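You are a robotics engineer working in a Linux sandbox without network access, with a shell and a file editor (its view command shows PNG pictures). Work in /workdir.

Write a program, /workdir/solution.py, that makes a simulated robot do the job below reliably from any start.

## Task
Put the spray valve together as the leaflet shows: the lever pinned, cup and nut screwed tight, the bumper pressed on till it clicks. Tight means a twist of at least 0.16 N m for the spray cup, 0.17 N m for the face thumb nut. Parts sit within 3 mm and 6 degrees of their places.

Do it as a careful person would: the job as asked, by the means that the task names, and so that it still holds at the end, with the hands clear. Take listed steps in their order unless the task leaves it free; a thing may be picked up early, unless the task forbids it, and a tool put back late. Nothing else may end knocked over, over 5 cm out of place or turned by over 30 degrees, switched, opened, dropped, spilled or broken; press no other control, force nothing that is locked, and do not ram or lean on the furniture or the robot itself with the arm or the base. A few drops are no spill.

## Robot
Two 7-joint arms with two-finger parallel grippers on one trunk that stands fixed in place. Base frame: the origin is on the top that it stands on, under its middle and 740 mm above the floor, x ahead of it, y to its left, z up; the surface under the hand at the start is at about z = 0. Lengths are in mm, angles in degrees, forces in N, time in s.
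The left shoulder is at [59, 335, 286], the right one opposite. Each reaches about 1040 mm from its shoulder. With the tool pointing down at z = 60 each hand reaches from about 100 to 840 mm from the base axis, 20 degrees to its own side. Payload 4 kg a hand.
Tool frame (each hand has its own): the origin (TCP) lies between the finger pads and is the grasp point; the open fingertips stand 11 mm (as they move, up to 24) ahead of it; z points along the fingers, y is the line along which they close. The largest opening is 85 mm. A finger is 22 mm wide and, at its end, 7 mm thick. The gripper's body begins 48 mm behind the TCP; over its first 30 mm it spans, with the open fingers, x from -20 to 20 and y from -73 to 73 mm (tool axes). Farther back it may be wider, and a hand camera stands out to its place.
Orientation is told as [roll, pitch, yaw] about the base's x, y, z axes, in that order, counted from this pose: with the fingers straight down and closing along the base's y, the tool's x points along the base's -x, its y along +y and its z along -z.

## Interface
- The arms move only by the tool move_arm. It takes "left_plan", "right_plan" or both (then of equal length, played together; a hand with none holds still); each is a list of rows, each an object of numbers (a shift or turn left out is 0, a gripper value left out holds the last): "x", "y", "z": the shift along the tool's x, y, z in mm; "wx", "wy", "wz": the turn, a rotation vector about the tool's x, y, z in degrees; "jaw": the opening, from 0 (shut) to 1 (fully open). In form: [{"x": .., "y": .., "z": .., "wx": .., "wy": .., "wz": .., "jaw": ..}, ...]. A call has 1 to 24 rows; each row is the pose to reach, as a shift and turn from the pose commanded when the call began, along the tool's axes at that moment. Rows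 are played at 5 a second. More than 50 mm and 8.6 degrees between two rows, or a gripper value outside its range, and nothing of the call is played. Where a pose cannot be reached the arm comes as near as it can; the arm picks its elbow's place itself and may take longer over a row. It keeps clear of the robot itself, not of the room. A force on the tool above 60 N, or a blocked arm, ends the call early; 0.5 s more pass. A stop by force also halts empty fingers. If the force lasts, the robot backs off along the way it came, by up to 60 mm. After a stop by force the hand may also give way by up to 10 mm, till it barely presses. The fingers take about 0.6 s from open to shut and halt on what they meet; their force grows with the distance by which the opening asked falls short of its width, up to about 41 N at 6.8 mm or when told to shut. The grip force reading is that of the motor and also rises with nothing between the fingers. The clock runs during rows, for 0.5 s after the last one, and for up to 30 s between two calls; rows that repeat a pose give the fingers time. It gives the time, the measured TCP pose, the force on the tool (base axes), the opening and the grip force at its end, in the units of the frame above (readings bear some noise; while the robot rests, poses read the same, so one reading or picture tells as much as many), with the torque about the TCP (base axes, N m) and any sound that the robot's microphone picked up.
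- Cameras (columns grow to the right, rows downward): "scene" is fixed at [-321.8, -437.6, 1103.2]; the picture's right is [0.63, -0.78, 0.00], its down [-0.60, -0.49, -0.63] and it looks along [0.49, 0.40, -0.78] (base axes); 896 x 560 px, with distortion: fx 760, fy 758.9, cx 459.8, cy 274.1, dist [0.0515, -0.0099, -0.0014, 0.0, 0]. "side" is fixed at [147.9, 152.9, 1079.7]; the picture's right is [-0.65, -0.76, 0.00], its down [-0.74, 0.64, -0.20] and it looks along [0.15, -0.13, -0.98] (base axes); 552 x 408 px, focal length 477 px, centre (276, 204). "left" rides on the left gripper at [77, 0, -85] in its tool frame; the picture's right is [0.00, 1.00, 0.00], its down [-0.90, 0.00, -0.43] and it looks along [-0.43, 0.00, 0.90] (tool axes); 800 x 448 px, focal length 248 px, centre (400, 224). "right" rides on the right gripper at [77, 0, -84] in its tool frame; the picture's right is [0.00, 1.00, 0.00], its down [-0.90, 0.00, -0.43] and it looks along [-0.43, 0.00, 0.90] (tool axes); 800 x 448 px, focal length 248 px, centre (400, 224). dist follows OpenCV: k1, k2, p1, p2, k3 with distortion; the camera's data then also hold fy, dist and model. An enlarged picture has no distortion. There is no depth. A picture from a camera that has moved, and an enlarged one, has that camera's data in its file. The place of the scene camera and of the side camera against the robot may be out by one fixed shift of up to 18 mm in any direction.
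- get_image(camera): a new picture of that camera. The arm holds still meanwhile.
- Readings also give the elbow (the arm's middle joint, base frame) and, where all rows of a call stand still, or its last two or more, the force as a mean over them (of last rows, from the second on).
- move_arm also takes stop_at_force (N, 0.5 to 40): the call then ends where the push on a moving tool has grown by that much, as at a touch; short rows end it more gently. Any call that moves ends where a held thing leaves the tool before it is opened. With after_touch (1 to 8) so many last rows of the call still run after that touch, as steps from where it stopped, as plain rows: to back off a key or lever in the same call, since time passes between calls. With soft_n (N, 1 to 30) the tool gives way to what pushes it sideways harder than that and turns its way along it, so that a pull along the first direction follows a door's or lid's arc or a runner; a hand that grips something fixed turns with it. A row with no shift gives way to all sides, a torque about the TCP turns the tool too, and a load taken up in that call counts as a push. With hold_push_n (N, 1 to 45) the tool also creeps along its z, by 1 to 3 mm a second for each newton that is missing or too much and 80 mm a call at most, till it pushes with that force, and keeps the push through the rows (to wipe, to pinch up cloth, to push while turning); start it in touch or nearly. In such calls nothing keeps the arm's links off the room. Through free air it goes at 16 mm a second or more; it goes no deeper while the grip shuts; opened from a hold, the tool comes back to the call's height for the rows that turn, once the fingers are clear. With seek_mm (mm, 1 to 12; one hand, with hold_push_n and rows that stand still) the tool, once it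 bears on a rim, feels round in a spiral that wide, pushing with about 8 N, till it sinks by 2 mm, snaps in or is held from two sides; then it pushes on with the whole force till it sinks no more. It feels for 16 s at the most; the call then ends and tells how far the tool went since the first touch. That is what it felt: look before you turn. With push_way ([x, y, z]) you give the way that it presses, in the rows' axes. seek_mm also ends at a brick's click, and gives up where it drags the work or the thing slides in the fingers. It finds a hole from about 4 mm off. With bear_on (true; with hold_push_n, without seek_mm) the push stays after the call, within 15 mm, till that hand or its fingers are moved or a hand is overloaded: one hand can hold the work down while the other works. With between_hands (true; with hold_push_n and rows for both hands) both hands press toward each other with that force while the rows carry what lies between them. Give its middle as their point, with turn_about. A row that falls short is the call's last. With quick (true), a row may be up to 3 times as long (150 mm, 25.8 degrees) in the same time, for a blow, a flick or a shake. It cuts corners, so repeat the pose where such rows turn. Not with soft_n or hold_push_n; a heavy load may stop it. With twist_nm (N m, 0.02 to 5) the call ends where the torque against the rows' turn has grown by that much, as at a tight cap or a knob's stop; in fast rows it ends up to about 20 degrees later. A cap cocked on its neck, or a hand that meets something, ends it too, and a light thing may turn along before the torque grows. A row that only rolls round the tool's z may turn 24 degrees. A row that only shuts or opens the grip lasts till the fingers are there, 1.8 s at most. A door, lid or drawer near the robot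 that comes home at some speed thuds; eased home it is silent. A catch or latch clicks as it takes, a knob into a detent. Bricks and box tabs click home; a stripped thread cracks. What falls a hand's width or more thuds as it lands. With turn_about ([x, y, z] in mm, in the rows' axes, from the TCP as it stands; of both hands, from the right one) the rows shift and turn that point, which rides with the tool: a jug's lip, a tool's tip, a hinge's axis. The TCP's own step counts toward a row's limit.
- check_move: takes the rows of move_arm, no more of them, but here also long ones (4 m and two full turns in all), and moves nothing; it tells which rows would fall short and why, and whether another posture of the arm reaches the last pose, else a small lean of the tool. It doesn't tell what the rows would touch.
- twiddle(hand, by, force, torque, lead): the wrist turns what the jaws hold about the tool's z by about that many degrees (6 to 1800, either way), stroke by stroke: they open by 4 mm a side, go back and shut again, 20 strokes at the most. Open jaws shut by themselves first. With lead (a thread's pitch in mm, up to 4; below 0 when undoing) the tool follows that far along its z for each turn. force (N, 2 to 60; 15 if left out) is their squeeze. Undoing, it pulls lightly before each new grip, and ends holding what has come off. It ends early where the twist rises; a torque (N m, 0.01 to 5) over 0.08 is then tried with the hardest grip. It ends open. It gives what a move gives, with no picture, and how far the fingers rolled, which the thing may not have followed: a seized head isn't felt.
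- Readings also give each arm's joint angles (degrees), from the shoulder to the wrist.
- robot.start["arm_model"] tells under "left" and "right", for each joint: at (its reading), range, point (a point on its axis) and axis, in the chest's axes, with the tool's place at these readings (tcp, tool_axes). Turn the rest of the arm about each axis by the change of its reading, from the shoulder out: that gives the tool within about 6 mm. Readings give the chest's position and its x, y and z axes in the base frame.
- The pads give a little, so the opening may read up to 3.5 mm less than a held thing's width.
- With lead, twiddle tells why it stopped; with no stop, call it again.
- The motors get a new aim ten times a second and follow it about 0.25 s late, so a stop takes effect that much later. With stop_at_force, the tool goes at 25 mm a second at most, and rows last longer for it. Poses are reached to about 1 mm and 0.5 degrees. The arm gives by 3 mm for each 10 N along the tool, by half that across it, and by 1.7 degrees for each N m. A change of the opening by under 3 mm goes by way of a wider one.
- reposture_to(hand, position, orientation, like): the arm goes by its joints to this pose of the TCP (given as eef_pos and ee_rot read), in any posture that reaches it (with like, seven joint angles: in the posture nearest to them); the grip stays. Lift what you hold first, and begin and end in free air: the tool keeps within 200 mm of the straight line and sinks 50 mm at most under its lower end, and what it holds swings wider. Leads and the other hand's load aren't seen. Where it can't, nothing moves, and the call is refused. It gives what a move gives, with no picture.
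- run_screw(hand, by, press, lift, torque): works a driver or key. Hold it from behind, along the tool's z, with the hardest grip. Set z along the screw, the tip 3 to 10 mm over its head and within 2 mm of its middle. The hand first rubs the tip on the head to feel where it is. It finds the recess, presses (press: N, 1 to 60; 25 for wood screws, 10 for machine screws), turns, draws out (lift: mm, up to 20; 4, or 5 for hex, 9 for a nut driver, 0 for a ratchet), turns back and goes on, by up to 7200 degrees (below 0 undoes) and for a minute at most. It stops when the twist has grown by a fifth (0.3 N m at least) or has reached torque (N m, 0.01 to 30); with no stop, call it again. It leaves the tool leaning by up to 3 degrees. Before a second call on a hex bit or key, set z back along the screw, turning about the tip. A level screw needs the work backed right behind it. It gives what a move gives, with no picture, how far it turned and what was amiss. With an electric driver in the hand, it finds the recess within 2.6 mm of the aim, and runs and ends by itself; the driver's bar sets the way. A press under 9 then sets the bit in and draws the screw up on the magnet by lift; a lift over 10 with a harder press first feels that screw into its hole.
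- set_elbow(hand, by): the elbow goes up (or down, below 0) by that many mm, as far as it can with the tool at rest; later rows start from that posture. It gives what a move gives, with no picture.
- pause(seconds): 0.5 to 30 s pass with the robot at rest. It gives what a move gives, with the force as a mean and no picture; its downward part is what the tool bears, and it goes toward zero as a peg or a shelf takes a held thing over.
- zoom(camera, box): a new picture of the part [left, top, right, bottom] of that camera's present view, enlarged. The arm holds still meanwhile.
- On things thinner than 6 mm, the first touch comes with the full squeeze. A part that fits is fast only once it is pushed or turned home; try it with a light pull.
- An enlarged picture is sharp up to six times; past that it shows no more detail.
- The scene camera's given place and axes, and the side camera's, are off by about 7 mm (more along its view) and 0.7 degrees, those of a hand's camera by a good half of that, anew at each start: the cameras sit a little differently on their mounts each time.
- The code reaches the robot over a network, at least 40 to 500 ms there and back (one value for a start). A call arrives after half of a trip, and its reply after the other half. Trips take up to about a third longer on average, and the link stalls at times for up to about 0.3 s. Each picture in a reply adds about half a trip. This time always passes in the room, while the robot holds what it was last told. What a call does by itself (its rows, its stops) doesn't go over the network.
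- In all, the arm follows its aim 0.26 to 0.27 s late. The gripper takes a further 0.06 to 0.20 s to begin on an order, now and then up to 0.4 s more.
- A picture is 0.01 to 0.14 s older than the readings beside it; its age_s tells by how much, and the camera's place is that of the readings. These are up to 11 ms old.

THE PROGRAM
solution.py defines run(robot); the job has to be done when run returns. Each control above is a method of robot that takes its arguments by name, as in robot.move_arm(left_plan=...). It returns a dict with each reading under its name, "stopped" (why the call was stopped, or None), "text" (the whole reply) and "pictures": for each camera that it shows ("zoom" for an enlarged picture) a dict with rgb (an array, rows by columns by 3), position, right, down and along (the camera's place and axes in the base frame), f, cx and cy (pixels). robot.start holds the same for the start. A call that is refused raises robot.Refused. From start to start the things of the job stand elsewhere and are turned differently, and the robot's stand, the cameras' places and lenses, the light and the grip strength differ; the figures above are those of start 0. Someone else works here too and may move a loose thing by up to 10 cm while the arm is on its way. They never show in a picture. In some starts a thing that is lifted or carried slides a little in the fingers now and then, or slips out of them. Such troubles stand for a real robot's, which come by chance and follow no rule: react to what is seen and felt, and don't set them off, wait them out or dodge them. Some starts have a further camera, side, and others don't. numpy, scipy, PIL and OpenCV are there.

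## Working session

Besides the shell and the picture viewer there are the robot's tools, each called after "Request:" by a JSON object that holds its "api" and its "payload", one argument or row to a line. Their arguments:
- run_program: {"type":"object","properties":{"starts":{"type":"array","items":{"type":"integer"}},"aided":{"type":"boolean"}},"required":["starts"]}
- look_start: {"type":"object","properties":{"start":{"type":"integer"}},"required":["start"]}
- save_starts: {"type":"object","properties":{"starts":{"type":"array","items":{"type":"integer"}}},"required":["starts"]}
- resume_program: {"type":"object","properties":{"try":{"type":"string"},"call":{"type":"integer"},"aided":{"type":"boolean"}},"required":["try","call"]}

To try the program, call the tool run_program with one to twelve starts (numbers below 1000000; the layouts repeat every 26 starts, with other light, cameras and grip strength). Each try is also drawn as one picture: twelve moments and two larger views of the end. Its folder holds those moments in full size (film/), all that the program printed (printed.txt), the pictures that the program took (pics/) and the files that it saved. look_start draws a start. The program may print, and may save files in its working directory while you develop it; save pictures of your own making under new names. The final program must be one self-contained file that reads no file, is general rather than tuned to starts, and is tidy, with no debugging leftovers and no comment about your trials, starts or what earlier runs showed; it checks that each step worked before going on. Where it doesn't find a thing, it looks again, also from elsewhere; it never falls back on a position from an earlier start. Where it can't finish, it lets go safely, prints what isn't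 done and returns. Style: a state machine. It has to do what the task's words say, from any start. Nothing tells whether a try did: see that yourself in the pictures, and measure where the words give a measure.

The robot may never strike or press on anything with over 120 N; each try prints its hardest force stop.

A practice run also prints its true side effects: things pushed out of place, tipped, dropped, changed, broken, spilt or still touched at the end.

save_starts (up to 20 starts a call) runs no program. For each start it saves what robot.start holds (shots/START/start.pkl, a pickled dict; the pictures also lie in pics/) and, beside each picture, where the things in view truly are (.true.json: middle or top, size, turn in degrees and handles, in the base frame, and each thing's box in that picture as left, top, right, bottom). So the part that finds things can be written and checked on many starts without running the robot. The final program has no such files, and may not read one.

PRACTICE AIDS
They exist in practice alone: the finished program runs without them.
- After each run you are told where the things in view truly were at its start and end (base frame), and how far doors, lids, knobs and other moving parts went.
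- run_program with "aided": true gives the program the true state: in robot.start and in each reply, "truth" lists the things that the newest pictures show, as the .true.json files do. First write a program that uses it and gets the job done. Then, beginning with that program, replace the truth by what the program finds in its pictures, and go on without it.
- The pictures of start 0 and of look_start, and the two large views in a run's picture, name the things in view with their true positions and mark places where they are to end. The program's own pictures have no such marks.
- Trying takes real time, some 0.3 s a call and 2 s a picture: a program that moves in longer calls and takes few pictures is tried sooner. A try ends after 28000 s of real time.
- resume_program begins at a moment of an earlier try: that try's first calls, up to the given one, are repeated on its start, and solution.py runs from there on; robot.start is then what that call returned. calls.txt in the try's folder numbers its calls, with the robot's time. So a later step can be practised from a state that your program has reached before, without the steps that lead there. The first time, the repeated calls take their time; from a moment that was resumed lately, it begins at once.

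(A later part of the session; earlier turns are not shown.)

```bash
cd /workdir; cat tools/lg.sh tools/st.py tools/ed.py; ls | head -30; ls runs 2>/dev/null | tail -5; grep -n "^STATE\|^In " runs/044_start0/log.txt 2>/dev/null | head -60
```

```text
#!/bin/bash
# usage: lg.sh RUNDIR-prefix from to : the log between two calls
cd /workdir; d=$(ls -d runs/$1* | head -1); awk -v a=$2 -v b=$3 '/^#[0-9]+ /{n=substr($1,2)+0} n>=a && n<=b' $(ls $d/log.txt 2>/dev/null || echo $d/printed.txt) | grep -vE "^#[0-9]+ (zoom|get_image)" | sed -e "${Q:-s/ q=\[[^]]*\]//}" -e 's/ ([0-9.]*s)//' -e 's/stopped in row \([0-9]*\) ([a-z]* hand): the force on the tool changed.*/row \1 force/' -e 's/stop_at_f=/sf/' -e 's/-0\.0\b/0/g; s/\b0\.0\b/0/g; s/-0\([],]\)/0\1/g' | cut -c1-${W:-220}
import sys,glob,re,os
for a in sys.argv[1:]:
  for d in sorted(glob.glob('/workdir/runs/%03d_*'%int(a))):
    f=d+'/log.txt' if os.path.exists(d+'/log.txt') else d+'/printed.txt'
    out=[];state='';seen={};last=''
    for l in open(f):
        l=l.strip()
        m=re.match(r'STATE (\w+) (.*) call=(\d+) t=(\d+) real=(\d+) ?(.*)',l)
        if m: state='%s:%s@%s'%(m[1],m[2].split()[-1],m[3]); last='%s t=%s real=%s'%(state,m[4],m[5]); continue
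        m=re.match(r'#(\d+) ',l)
        if m: n=m[1]
        if l.startswith('In '):
            k=l.split(': ',1)[1][:70]; seen[k]=seen.get(k,0)+1
            if seen[k]<3: out.append('%s #%s %s'%(state,n,k))
        elif l.startswith(('Not done','The spray')): out.append(l[:32])
        elif l.startswith('NOTE'): out.append(l[5:])
    p=open(d+'/printed.txt').read()
    if 'Traceback' in p: out.append('CRASH '+' '.join(x.strip() for x in p[p.index('Traceback'):].split('\n')[-7:] if not x.strip().startswith(('~','^')))[:400])
    print(os.path.basename(d),last,'|',' | '.join(out),{k[:30]:v for k,v in seen.items() if v>2} or '')

def sub(f,a,b,n=1):
    f='/workdir/src/'+[x for x in __import__('os').listdir('/workdir/src') if x.startswith(f+'_')][0]
    s=open(f).read(); assert s.count(a)>=1,(f,a); open(f,'w').write(s.replace(a,b,n))
def between(f,a,b,new):
    f='/workdir/src/'+[x for x in __import__('os').listdir('/workdir/src') if x.startswith(f+'_')][0]
    s=open(f).read(); i=s.index(a); j=s.index(b,i) if b else len(s); open(f,'w').write(s[:i]+new+s[j:])
__pycache__
exp
log.txt
pics
runs
shots
solution.py
src
start0
tmp
tools
043_start0
044_start0
044_start3
044_start6
044_start9
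1:STATE calibrate valve body call=0 t=0 real=0 
4:STATE survey valve body call=2 t=0 real=9 
17:STATE stand_body valve body call=14 t=11 real=85 
29:In stand_body: the right hand met something on its way
30:STATE recover valve body call=21 t=62 real=132 
33:STATE survey valve body call=23 t=70 real=138 
47:STATE stand_body valve body call=35 t=83 real=196 
115:STATE thread_ring hold-open ring call=81 t=215 real=353 
153:STATE centre_ring hold-open ring call=108 t=277 real=420 ring[-2,0,22]/0
157:STATE insert_cartridge valve cartridge call=109 t=277 real=422 ring[-2,0,22]/0
194:STATE push_home valve cartridge call=136 t=322 real=476 ring[-2,0,22]/0 cart[26,0,131]/92
206:STATE pin_lever pivot pin call=145 t=337 real=495 ring[-2,0,22]/0 cart[22,0,131]/90
294:STATE push_home pivot pin call=200 t=469 real=716 leve[88,-2,140]/60 pin[38,-18,158]/92
306:STATE hang_lever squeeze lever call=209 t=484 real=742 leve[88,-2,140]/60 pin[38,-7,158]/90
315:STATE drop_in mesh strainer call=215 t=500 real=765 leve[47,0,104]/2 pin[39,-7,158]/90
350:STATE check_seat mesh strainer call=239 t=551 real=818 pin[39,-7,158]/90 stra[1,-0,163]/0
358:STATE drop_in flow restrictor call=243 t=553 real=827 pin[39,-7,158]/90 stra[1,-0,163]/0
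393:STATE check_seat flow restrictor call=267 t=590 real=865 stra[1,-0,163]/0 rest[0,0,175]/0
401:STATE start_thread spray cup call=271 t=593 real=871 stra[1,-0,163]/0 rest[0,0,175]/0
424:In start_thread: the spray cup has left the fingers
425:STATE recover spray cup call=286 t=631 real=914 stra[1,-0,163]/0 rest[0,0,175]/0
427:STATE survey spray cup call=287 t=636 real=918 stra[1,-0,163]/0 rest[0,0,175]/0
440:STATE start_thread spray cup call=299 t=652 real=956 stra[1,-0,163]/0 rest[0,0,175]/0
476:STATE tighten spray cup call=323 t=746 real=1089 rest[1,-1,175]/0 cup[0,0,195]/0
478:In tighten: the left hand met something on its way
479:STATE recover spray cup call=324 t=747 real=1090 rest[1,-1,175]/0 cup[0,0,195]/0
488:STATE survey spray cup call=328 t=761 real=1105 rest[1,-1,175]/0 cup[0,0,195]/0
558:STATE tighten spray cup call=392 t=895 real=1300 rest[1,-1,175]/0 cup[0,0,195]/0
576:STATE check_seat spray cup call=406 t=1013 real=1443 rest[1,-1,175]/0 cup[0,0,191]/0
584:STATE drop_in face gasket call=410 t=1015 real=1452 rest[1,-1,175]/0 cup[0,0,191]/0
615:STATE check_seat face gasket call=430 t=1062 real=1513 cup[0,0,191]/0 gask[-1,-1,190]/0
623:STATE drop_in spray face call=434 t=1065 real=1524 cup[0,0,191]/0 gask[-1,-1,190]/0
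657:STATE check_seat spray face call=457 t=1114 real=1582 gask[-1,-1,190]/0 face[0,0,198]/0
665:STATE start_thread face thumb nut call=461 t=1117 real=1590 gask[-1,-1,190]/0 face[0,0,198]/0
697:STATE tighten face thumb nut call=482 t=1167 real=1660 face[-1,1,198]/0 nut[0,0,217]/0
699:In tighten: the left hand met something on its way
700:STATE recover face thumb nut call=483 t=1168 real=1661 face[-1,1,198]/0 nut[0,0,217]/0
705:STATE survey face thumb nut call=486 t=1182 real=1670 face[-1,1,198]/0 nut[0,0,217]/0
775:STATE tighten face thumb nut call=550 t=1320 real=1830 face[-1,1,198]/0 nut[0,0,217]/0
799:STATE check_seat face thumb nut call=569 t=1523 real=2064 face[-1,1,198]/0 nut[0,0,212]/0
807:STATE press_on rubber bumper call=573 t=1527 real=2072 face[-1,1,198]/0 nut[0,0,212]/0
849:STATE check_seat rubber bumper call=602 t=1589 real=2144 nut[0,0,212]/0 bump[0,0,195]/0
857:STATE finish None call=606 t=1591 real=2155 nut[0,0,212]/0 bump[0,0,195]/0
```

```bash
cd /workdir; cat src/a_geometry.py | sed -n 1,126p; sed -n 1,60p src/f_shapes.py
```

```text
import collections
import copy
import functools
import itertools

import cv2
import numpy as np
from scipy import ndimage
from scipy.sparse import csgraph
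from scipy.spatial.transform import Rotation


# ---------------------------------------------------------------- geometry
# A pose is a 4 x 4 matrix. Lengths are in mm, angles in degrees.

X, Y, Z = np.eye(3)
DOWN = np.diag([-1.0, 1.0, -1.0, 1.0])


def unit(v):
    v = np.asarray(v, float)
    return v / np.maximum(np.linalg.norm(v, axis=-1, keepdims=True), 1e-12)


def norm(v):
    return float(np.linalg.norm(v))


def wrap(angle):
    return (angle + 180.0) % 360.0 - 180.0


def heading(angle):
    return np.array([np.cos(np.radians(angle)), np.sin(np.radians(angle)), 0.0])


def bearing(v):
    return float(np.degrees(np.arctan2(v[1], v[0])))


def angle_between(a, b):
    return float(np.degrees(np.arccos(np.clip(unit(a) @ unit(b), -1.0, 1.0))))


def pose(rotation, position):
    T = np.eye(4)
    T[:3, :3], T[:3, 3] = rotation, position
    return T


def shift(x=0.0, y=0.0, z=0.0):
    return pose(np.eye(3), [x, y, z])


def turn(axis, angle=1.0):
    """Turn about an axis; with no angle the axis is a rotation vector."""
    return pose(cv2.Rodrigues(np.radians(np.asarray(axis, float) * angle))[0], 0.0)


def turn_vector(T):
    return np.degrees(Rotation.from_matrix(T[:3, :3]).as_rotvec())


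def swing(a, b):
    """The least turn that takes direction a to direction b."""
    axis = np.cross(a, b)
    if norm(axis) < 1e-9:
        axis = np.cross(a, X if abs(a[0]) < 0.9 else Y)
    return turn(unit(axis), angle_between(a, b))


def inverse(T):
    return pose(T[:3, :3].T, -T[:3, :3].T @ T[:3, 3])


def carry(T, points):
    return np.asarray(points, float) @ T[:3, :3].T + T[:3, 3]


def placed(T, position):
    return pose(T[:3, :3], position)


def raised(T, height):
    return shift(z=height) @ T


def apart(A, B):
    """Distance and angle between two poses."""
    return norm(A[:3, 3] - B[:3, 3]), norm(turn_vector(inverse(A) @ B))


def mirrored(T):
    """The mirror image of a pose in the plane y = 0."""
    return T * np.outer([1, -1, 1, 1], [1, -1, 1, 1])


def pointing(camera, lean=0.0):
    """The tool pointing down, its camera toward a bearing; lean tips the fingers that way too."""
    return turn(Z, camera + 180.0) @ DOWN @ turn(Y, lean)


def reaching(T, own_point, point):
    """T shifted so that a point of its own frame comes to lie at point."""
    return placed(T, np.asarray(point, float) - T[:3, :3] @ np.asarray(own_point, float))


def about(frame, T):
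    """The motion T, given in the axes of frame, as one in the outer axes."""
    return frame @ T @ inverse(frame)


def from_reading(position, angles):
    return pose(Rotation.from_euler("xyz", angles, degrees=True).as_matrix(), position) @ DOWN


def to_reading(T):
    angles = Rotation.from_matrix((T @ DOWN)[:3, :3]).as_euler("xyz", degrees=True)
    return [float(v) for v in T[:3, 3]], [float(v) for v in angles]


def blend(A, B, step=45.0, turn_step=8.0):
    """Poses on the straight way from A (left out) to B."""
    vector = turn_vector(inverse(A) @ B)
    count = np.ceil(max(norm(B[:3, 3] - A[:3, 3]) / step, norm(vector) / turn_step, 1.0) - 1e-6)
    return [placed(A @ turn(vector, s), A[:3, 3] + s * (B[:3, 3] - A[:3, 3])) for s in np.arange(1, count + 1) / count]


# ------------------------------------------------------------------ shapes
# A shape is a list of pieces, each a flat outline that is either turned on a lathe or drawn out to a prism.

ALONG_X, ALONG_Y = turn(Y, 90.0) @ turn(Z, 90.0), turn(X, -90.0) @ turn(Z, -90.0)


class Piece:
    """Something with edges to be seen, which also hides what lies behind it."""
    GRID = 8.0
    paint = "plain"

    def __init__(self, outline, T, weight):
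        self.outline, self.pose, self.weight = np.array(outline, float), T, weight
        self.inverse = inverse(T)
        self.origin = self.outline.min(0) - 1.0
        self.mask = np.zeros(((np.ptp(self.outline, axis=0) + 2.0) * self.GRID).astype(int)[::-1], np.uint8)
        cv2.fillPoly(self.mask, [np.round((self.outline - self.origin) * self.GRID).astype(np.int32)], 1)
        self.mask = cv2.erode(self.mask, np.ones((3, 3), np.uint8))

    def within(self, u, v):
        columns = np.clip((u - self.origin[0]) * self.GRID + 0.5, 0, self.mask.shape[1] - 1).astype(int)
        rows = np.clip((v - self.origin[1]) * self.GRID + 0.5, 0, self.mask.shape[0] - 1).astype(int)
        return self.mask[rows, columns] > 0

    def moved(self, T):
        piece = copy.copy(self)
        piece.pose, piece.inverse = T @ self.pose, self.inverse @ inverse(T)
        return piece

    def skin(self):
        return np.vstack([strokes[:, :3] for strokes, _ in self.edges(1e4 * Z, 4.0)])

    @staticmethod
    def stroke(a, b, spacing):
        count = int(norm(b - a) / spacing) + 1
        return np.hstack([a + np.outer((np.arange(count) + 0.5) / count, b - a), np.tile(unit(b - a), (count, 1))])


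class Lathe(Piece):
    """Rows of (radius, z, weight of the edge there) turned about z; the last row joins the first."""

    def __init__(self, rows, T=np.eye(4), weight=1.0):
        self.rows = np.array(rows, float)
        super().__init__(np.where(self.rows[:, :2] * [1, 0] + [0, 1] == 0, -1.0, self.rows[:, :2]), T, weight)

    def holds(self, p):
        return self.within(np.hypot(p[..., 0], p[..., 1]), p[..., 2])

    def edges(self, eye, spacing):
        for (r, z, weight), (r2, z2, _) in zip(self.rows, np.roll(self.rows, -1, 0)):
            if r > 0:
                a = np.linspace(0, 2 * np.pi, int(2 * np.pi * r / spacing) + 8, endpoint=False)
                yield np.stack([r * np.cos(a), r * np.sin(a), z + 0 * a, -np.sin(a), np.cos(a), 0 * a], 1), weight
            if min(r, r2) > 0 and z2 - z > 1.5 and self.weight > 0:
                graze = (r + (eye[2] - z) * (r2 - r) / (z2 - z)) / max(np.hypot(*eye[:2]), 1e-6)
                for side in (-1, 1) if abs(graze) < 0.9 else ():
                    out = heading(bearing(eye) + side * np.degrees(np.arccos(graze)))
                    yield self.stroke(r * out + z * Z, r2 * out + z2 * Z, spacing), self.weight
```

```bash
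cd /workdir; W=200 tools/lg.sh 044_start0 311 324; echo ....; W=230 tools/lg.sh 044_start0 395 410;  echo ....; W=230 tools/lg.sh 044_start0 584 606
```

```text
  SEE cup [311] sp=[1,0,1,1,2,1] sup=0.59 merit=0.57 moved=[-0.1,0,-0.4]/[0.2,0,0] err=[0.3,0.1,-0.4] tilt=0
  SEE cup [311] sp=[5,1,5,2,6,2] sup=0.62 merit=0.61 moved=[1.1,1.0,-1.8]/[0.1,-0.2,0] err=[1.5,1.2,-1.8] tilt=0
#312 rp l  p=[332.3,174.9,254.5] r=[0,0,150] F=[0.8,0.5,-2.0] w=53.7 t=711
  SEE body [313] sp=[4,4,0,0,0,3] sup=0.67 merit=0.59 moved=[-0.1,-0.1,0]/[0,0,-0.1] err=[0.6,0,0] tilt=0 dyaw=-0.3
  SEE cup [314] sp=[1,0,1,1,2,1] sup=0.56 merit=0.53 moved=[0,0,0.1]/[-0.1,-0.1,0] err=[0.5,-0.2,-0.5] tilt=0
  SEE cup [314] sp=[5,1,5,2,6,2] sup=0.59 merit=0.56 moved=[-1.4,0.7,-1.4]/[0,0,0] err=[-0.8,0.6,-2.0] tilt=0
#315 mv l3  p=[358.2,160.3,243.5] r=[0,0,151] F=[-1.1,0.5,-3.0] w=53.7 t=719
#316 mv l6 sf3.0 p=[357.6,160.1,213.6] r=[0,0,151] F=[0.3,0.1,-1.4] w=53.7 t=720
#317 mv l1  p=[359.2,160.0,213.3] r=[0,0,151] F=[0.5,-0.1,-1.5] w=53.7 t=721
#318 mv l1  p=[357.4,160.2,212.5] r=[0,0,151] F=[0.1,-0.6,-1.6] w=53.7 t=722
#319 mv l1  p=[358.3,160.2,213.2] r=[0,0,151] F=[-0.1,0,-1.7] w=53.7 t=723
#320 mv l12 sf3.0 p=[358.8,160.4,209.8] r=[0,0,151] F=[-0.2,0,-1.3] w=53.7 t=724 STOP: row 5 force
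#321 mv l5 hold_push=6.0 push_way=[0,0,1.0] seek_mm=3.0 p=[357.9,160.1,201.8] r=[0,0,150] F=[0.9,0.5,-1.5] w=53.7 t=737 STOP: stopped in row 5 (left hand): it sank and bears again, or is held from two
    TEXT: the left tool went since the first touch: [-1.0, -0.2, -7.8]
#322 mv l24 hold_push=6.0 twist_nm=0.2 p=[357.4,161.1,208.5] r=[0,0,-50] F=[-0.3,1.6,-27.5] w=53.1 t=744
#323 mv l2  p=[357.5,161.4,209.1] r=[0,0,-50] F=[0,0.2,-0.6] w=67.7 t=746
STATE tighten spray cup call=323 t=746 real=1089 rest[1,-1,175]/0 cup[0,0,195]/0
#324 mv l2 sf6.0 p=[360.0,157.8,209.0] r=[0,0,-50] F=[-0.3,-1.2,-0.2] w=67.7 t=747
In tighten: the left hand met something on its way
STATE recover spray cup call=324 t=747 real=1090 rest[1,-1,175]/0 cup[0,0,195]/0
....
  SEE cup [395] sp=[4,4,0,0,0,0] sup=0.49 merit=0.48 moved=[0.5,1.5,0]/[0,0,0] err=[1.3,1.0,-4.1] tilt=0
#396 mv l12 sf6.0 p=[350.7,169.6,199.2] r=[0,0,40] F=[0.6,-0.5,0.2] w=67.7 t=918
#397 mv l1  p=[351.6,168.8,199.7] r=[0,0,40] F=[0,0.4,0.6] w=67.7 t=918
#398 mv l1  p=[351.6,168.9,199.5] r=[0,0,40] F=[0.4,-0.3,0.5] w=67.7 t=919
#399 mv l1  p=[350.0,169.3,198.5] r=[0,0,40] F=[-0.2,0.7,0.8] w=67.7 t=920
#400 twiddle l by=1440 lead=1.35 torque=0.25 p=[349.6,168.2,196.4] r=[0,0,-80] F=[-0.3,0.4,0.4] w=66.1 t=982
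    TEXT: fingers rolled: 840.0 | strokes: 6
#401 mv l1  p=[349.5,168.2,196.3] r=[0,0,-80] F=[0.7,0,-0.2] w=73.1 t=983
#402 mv l1 sf6.0 p=[351.1,169.5,198.3] r=[0,0,-80] F=[0,0.3,0] w=67.7 t=984
#403 mv l1  p=[351.1,169.1,199.1] r=[0,0,-80] F=[-0.9,0.4,-0.7] w=67.7 t=984
#404 twiddle l by=1440 lead=1.35 torque=0.25 p=[350.1,167.9,200.1] r=[1,0,58] F=[0.4,-0.3,-0.1] w=66.6 t=1009 STOP: the twist at the wrist rose to the torque asked for
    TEXT: fingers rolled: 95.0 | strokes: 3
#405 mv l1  p=[350.1,167.9,200.1] r=[1,0,58] F=[-0.5,-0.1,-0.5] w=66.6 t=1010
#406 mv l3 sf8.0 p=[350.5,168.4,254.2] r=[1,0,58] F=[-0.4,-0.5,0.7] w=66.6 t=1013
STATE check_seat spray cup call=406 t=1013 real=1443 rest[1,-1,175]/0 cup[0,0,191]/0
#407 rp l  p=[351.3,169.4,273.8] r=[0,0,58] F=[-0.2,-0.5,-0.7] w=66.6 t=1014
#409 rp l  p=[385.4,224.5,309.5] r=[0,0,58] F=[0.4,-0.5,0.4] w=66.6 t=1015
  SEE cup [408, 410] sp=[2,2,0,0,0,0] sup=0.54 merit=0.54 moved=[-1.4,-1.2,0]/[0,0,0] err=[-0.1,-0.1,-0.2] tilt=0
  SEE cup [408, 410] sp=[1,1,4,0,0,0] sup=0.60 merit=0.60 moved=[0,0,-1.5]/[0,0,0] err=[-0.1,-0.1,-0.6] tilt=0
SEAT OFFSET [-0.01  0.02 -0.49]
STATE drop_in face gasket call=410 t=1015 real=1452 rest[1,-1,175]/0 cup[0,0,191]/0
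  PLAN face gasket left cost=13 cam=120 open=55 tcp=[379.8,-189.5,36.9]
....
  SEE bumper [584] sp=[2,2,0,0,0,0] sup=0.28 merit=0.24 moved=[0.2,-0.1,0]/[0,0,0] err=[1.1,0,-0.2] tilt=0
#585 mv l1  p=[511.5,389.3,29.2] r=[0,0,150] F=[0.6,0.1,0.4] w=58.2 t=1549
#586 mv l3 sf8.0 p=[512.2,389.6,76.3] r=[0,0,150] F=[-0.2,-0.4,0.7] w=58.2 t=1552
  SEE bumper [587] sp=[1,0,1,1,2,1] sup=0.36 merit=0.32 moved=[0.4,-0.3,-0.5]/[-0.2,2.9,0] err=[0.5,-0.4,-0.4] tilt=0
  SEE bumper [587] sp=[5,1,5,2,6,2] sup=0.41 merit=0.39 moved=[-1.7,1.0,-2.0]/[-0.6,0.9,0] err=[-1.7,0.9,-1.9] tilt=0
#588 rp l  p=[323.2,176.1,317.8] r=[-1,1,156] F=[-0.1,-0.4,-0.1] w=58.2 t=1559
#589 rp l  p=[325.3,176.3,267.1] r=[0,1,156] F=[0,0,0.3] w=58.2 t=1560
  SEE cup [590] sp=[4,4,0,0,0,0] sup=0.60 merit=0.40 moved=[0,-0.3,0]/[0,0,0] err=[-0.3,0.3,-0.2] tilt=0
  SEE bumper [591] sp=[1,0,1,1,2,1] sup=0.39 merit=0.37 moved=[0,0,0]/[0,-0.1,0] err=[-1.3,0.8,-1.7] tilt=1
  SEE bumper [591] sp=[5,1,5,2,6,2] sup=0.39 merit=0.37 moved=[0,0,0]/[-0.1,0,0] err=[-1.3,0.8,-1.7] tilt=1
#592 mv l3  p=[352.4,162.9,256.8] r=[0,1,156] F=[0.2,0,0.2] w=58.2 t=1566
#593 mv l6 sf3.0 p=[352.2,163.1,225.4] r=[0,1,156] F=[-0.4,-0.4,-0.5] w=58.2 t=1568
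#594 mv l1  p=[352.8,163.8,225.5] r=[0,1,156] F=[-0.6,0.5,0.7] w=58.2 t=1569
#595 mv l1  p=[352.8,163.7,225.4] r=[0,1,156] F=[-1.3,0.7,-0.5] w=58.2 t=1570
#596 mv l1  p=[352.0,164.4,225.3] r=[0,1,156] F=[-0.1,-0.2,-0.5] w=58.2 t=1571
#597 mv l11 sf3.0 p=[351.6,165.1,221.1] r=[0,1,156] F=[0.3,-0.2,0.9] w=58.2 t=1572 STOP: row 5 force
#598 mv l5 hold_push=6.0 push_way=[0,0,1.0] seek_mm=3.0 p=[350.9,164.5,209.4] r=[0,1,156] F=[0.5,0.6,0.9] w=58.2 t=1578 STOP: stopped in row 5 (left hand): it sank and bears again, or is held from two sides
    TEXT: the left tool went since the first touch: [-0.9, -0.3, -11.8] | heard: snap
#599 mv l10 sf26.0 p=[351.7,164.2,205.2] r=[0,2,156] F=[-4.0,2.5,23.1] w=58.2 t=1581
#600 mv l10 sf34.0 p=[352.7,163.8,198.5] r=[0,2,156] F=[-4.8,4.7,36.3] w=57.9 t=1583
#601 mv l2  p=[352.6,163.9,198.3] r=[0,2,156] F=[0.6,0.3,-0.8] w=72.8 t=1585
    TEXT: heard: pop
#602 mv l5 sf8.0 p=[351.6,164.3,268.2] r=[0,0,156] F=[0.1,0.8,0.2] w=72.8 t=1589
STATE check_seat rubber bumper call=602 t=1589 real=2144 nut[0,0,212]/0 bump[0,0,195]/0
#603 rp l  p=[351.4,164.5,263.8] r=[0,0,157] F=[-1.4,0.1,-0.2] w=72.8 t=1590
#605 rp l  p=[291.5,190.2,299.2] r=[0,0,156] F=[0.3,0,1.1] w=72.8 t=1591
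  SEE cup [604, 606] sp=[2,2,0,0,0,0] sup=0.39 merit=0.30 moved=[-0.2,0.4,0]/[0,0,0] err=[-0.4,0.8,-0.2] tilt=0
  SEE bumper [604, 606] sp=[1,1,4,0,0,0] sup=0.34 merit=0.30 moved=[-0.4,-0.4,-2.4]/[0,0,0] err=[-0.8,0.4,-1.7] tilt=0
SEAT OFFSET [ 0.09 -0.54 -1.44]
STATE finish None call=606 t=1591 real=2155 nut[0,0,212]/0 bump[0,0,195]/0
```

```bash
cd /workdir; grep -h "heard" runs/04[34]_*/log.txt | sed 's/.*heard/heard/' | sort | uniq -c; grep -B1 -h "heard" runs/044_start[36]/log.txt | cut -c1-150 | head -20; sed -n '/^class Fit/,/^def /p' src/g_fitting.py | head -120
```

```text
      1 heard: pop
      1 heard: snap
class Fit:
    """A shape laid onto some views. spans: how far it may be off, in the six amounts of nudged()."""

    def __init__(self, shape, T, views, spans, frame=None, scenery=(), grain=0.25):
        self.shape, self.views, self.scenery = shape, views, scenery
        self.start, self.frame = T, T if frame is None else frame
        self.spans, self.amounts = np.array(spans, float), np.zeros(6)
        self.size = max(np.ptp(piece.outline, axis=0).max() for piece in shape)
        self.scales = [scale_at(view, self.frame[:3, 3]) for view in views]
        self.grains = [max(grain * scale, 1.0) for scale in self.scales]
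        self.edges = [Edges(view.rgb, np.clip(0.4 * g, 0.8, 2.5)) for view, g in zip(views, self.grains)]
        tries = [self.refine(amounts) for amounts in self.search()]
        self.support, self.amounts, self.shares = max(tries, key=lambda t: t[0] - 0.02 * self.strain(t[1]))
        self.pose = nudged(T, self.frame, self.amounts)

    def strain(self, amounts):
        return np.sum((amounts / np.maximum(self.spans, 1e-6)) ** 2, -1)

    def contours(self, T, coarse=1.0):
        return [contour(self.shape, T, view, coarse * max(self.size / 60.0, 3.0 / scale),
                        [*self.scenery, *fingers_in(view)]) for view, scale in zip(self.views, self.scales)]

    def search(self):
        """The few most promising amounts within the spans."""
        looks = []
        for view, (points, directions, weights, _) in zip(self.views, self.contours(self.start, 1.6)):
            points = carry(self.start, points)
            pixels, normals = normals_of(view, points, directions @ self.start[:3, :3].T)
            bins = np.round(np.arctan2(normals[:, 1], normals[:, 0]) / np.pi * Edges.BINS).astype(int) % Edges.BINS
            looks.append((pixels, pixel_rates(view, points, self.frame), bins, weights))
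        rates = np.vstack([look[1].reshape(-1, 6) / g for look, g in zip(looks, self.grains)])
        if len(rates) < 16:
            return [self.amounts]
        _, sizes, modes = np.linalg.svd(rates * self.spans / np.sqrt(len(rates) / 2), full_matrices=False)
        spread = 1.5
        while np.prod(2 * np.floor(1.1 * sizes / spread) + 1) > 5000:
            spread *= 1.15
        axes = [spread / size * np.arange(-n, n + 1) for size, n in zip(sizes + 1e-9, np.floor(1.1 * sizes / spread))]
        grid = np.stack(np.meshgrid(*axes, indexing="ij"), -1)
        amounts = grid.reshape(-1, 6) @ modes * self.spans
        scores, total = np.zeros(len(amounts)), sum(look[3].sum() for look in looks)
        for view, edges, g, (pixels, rates, bins, weights) in zip(self.views, self.edges, self.grains, looks):
            maps = edges.nearness(spread * g)
            places = np.clip(pixels + np.tensordot(amounts, rates, (1, 2)) + 0.5, 0, view.size - 1).astype(int)
            scores += maps[bins, places[..., 1], places[..., 0]] @ weights / total
        scores = (scores - 0.02 * self.strain(amounts)).reshape(grid.shape[:-1])
        peaks = np.flatnonzero(scores == ndimage.maximum_filter(scores, 3, mode="nearest"))
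        self.spread = spread
        return amounts[peaks[np.argsort(-scores.ravel()[peaks])[:3]]]

    def refine(self, amounts):
        """Pull the contour onto the nearest edges; gives the support, the amounts and each view's support."""
        amounts, spread = amounts.copy(), getattr(self, "spread", 1.5)
        for stage, slack in enumerate(np.geomspace(max(spread, 1.5), 0.8, 4)):
            T = nudged(self.start, self.frame, amounts)
            if stage in (0, 2):
                contours = self.contours(T)
            rates, offsets, merits, weights, owners = [], [], [], [], []
            for index, (view, edges, g) in enumerate(zip(self.views, self.edges, self.grains)):
                points, directions, weight, _ = contours[index]
                points = carry(T, points)
                pixels, normals = normals_of(view, points, directions @ T[:3, :3].T)
                offset, merit = edges.across(pixels, normals, int(3 * slack * max(self.grains)) + 1)
                rates.append(np.einsum("nk,nkj->nj", normals, pixel_rates(view, points, self.frame)) / g)
                offsets.append(offset / g), merits.append(merit), weights.append(weight)
                owners.append(np.full(len(points), index))
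            rates, offsets, merits, weights, owners = map(np.concatenate, (rates, offsets, merits, weights, owners))
            if len(rates) < 8:
                return 0.0, amounts, np.zeros(len(self.views))
            step, each = np.zeros(6), np.arange(len(rates))
            for _ in range(5):
                pulls = merits * np.exp(-0.5 * ((offsets - (rates @ step)[:, None]) / slack) ** 2)
                best = pulls.argmax(1)
                pull = pulls[each, best] * weights * (40.0 / weights.sum() / slack ** 2)
                stiffness = 1.0 / np.maximum(self.spans, 1e-6) ** 2
                step = np.linalg.solve(rates.T @ (rates * pull[:, None]) + np.diag(stiffness),
                                       rates.T @ (pull * offsets[each, best]) - stiffness * amounts)
            amounts += step
        held = pulls[each, best] * weights
        shares = [held[owners == k].sum() / max(weights[owners == k].sum(), 1e-6) for k in range(len(self.views))]
        return float(held.sum() / weights.sum()), amounts, np.array(shares)


def fingers(tool, opening):
```

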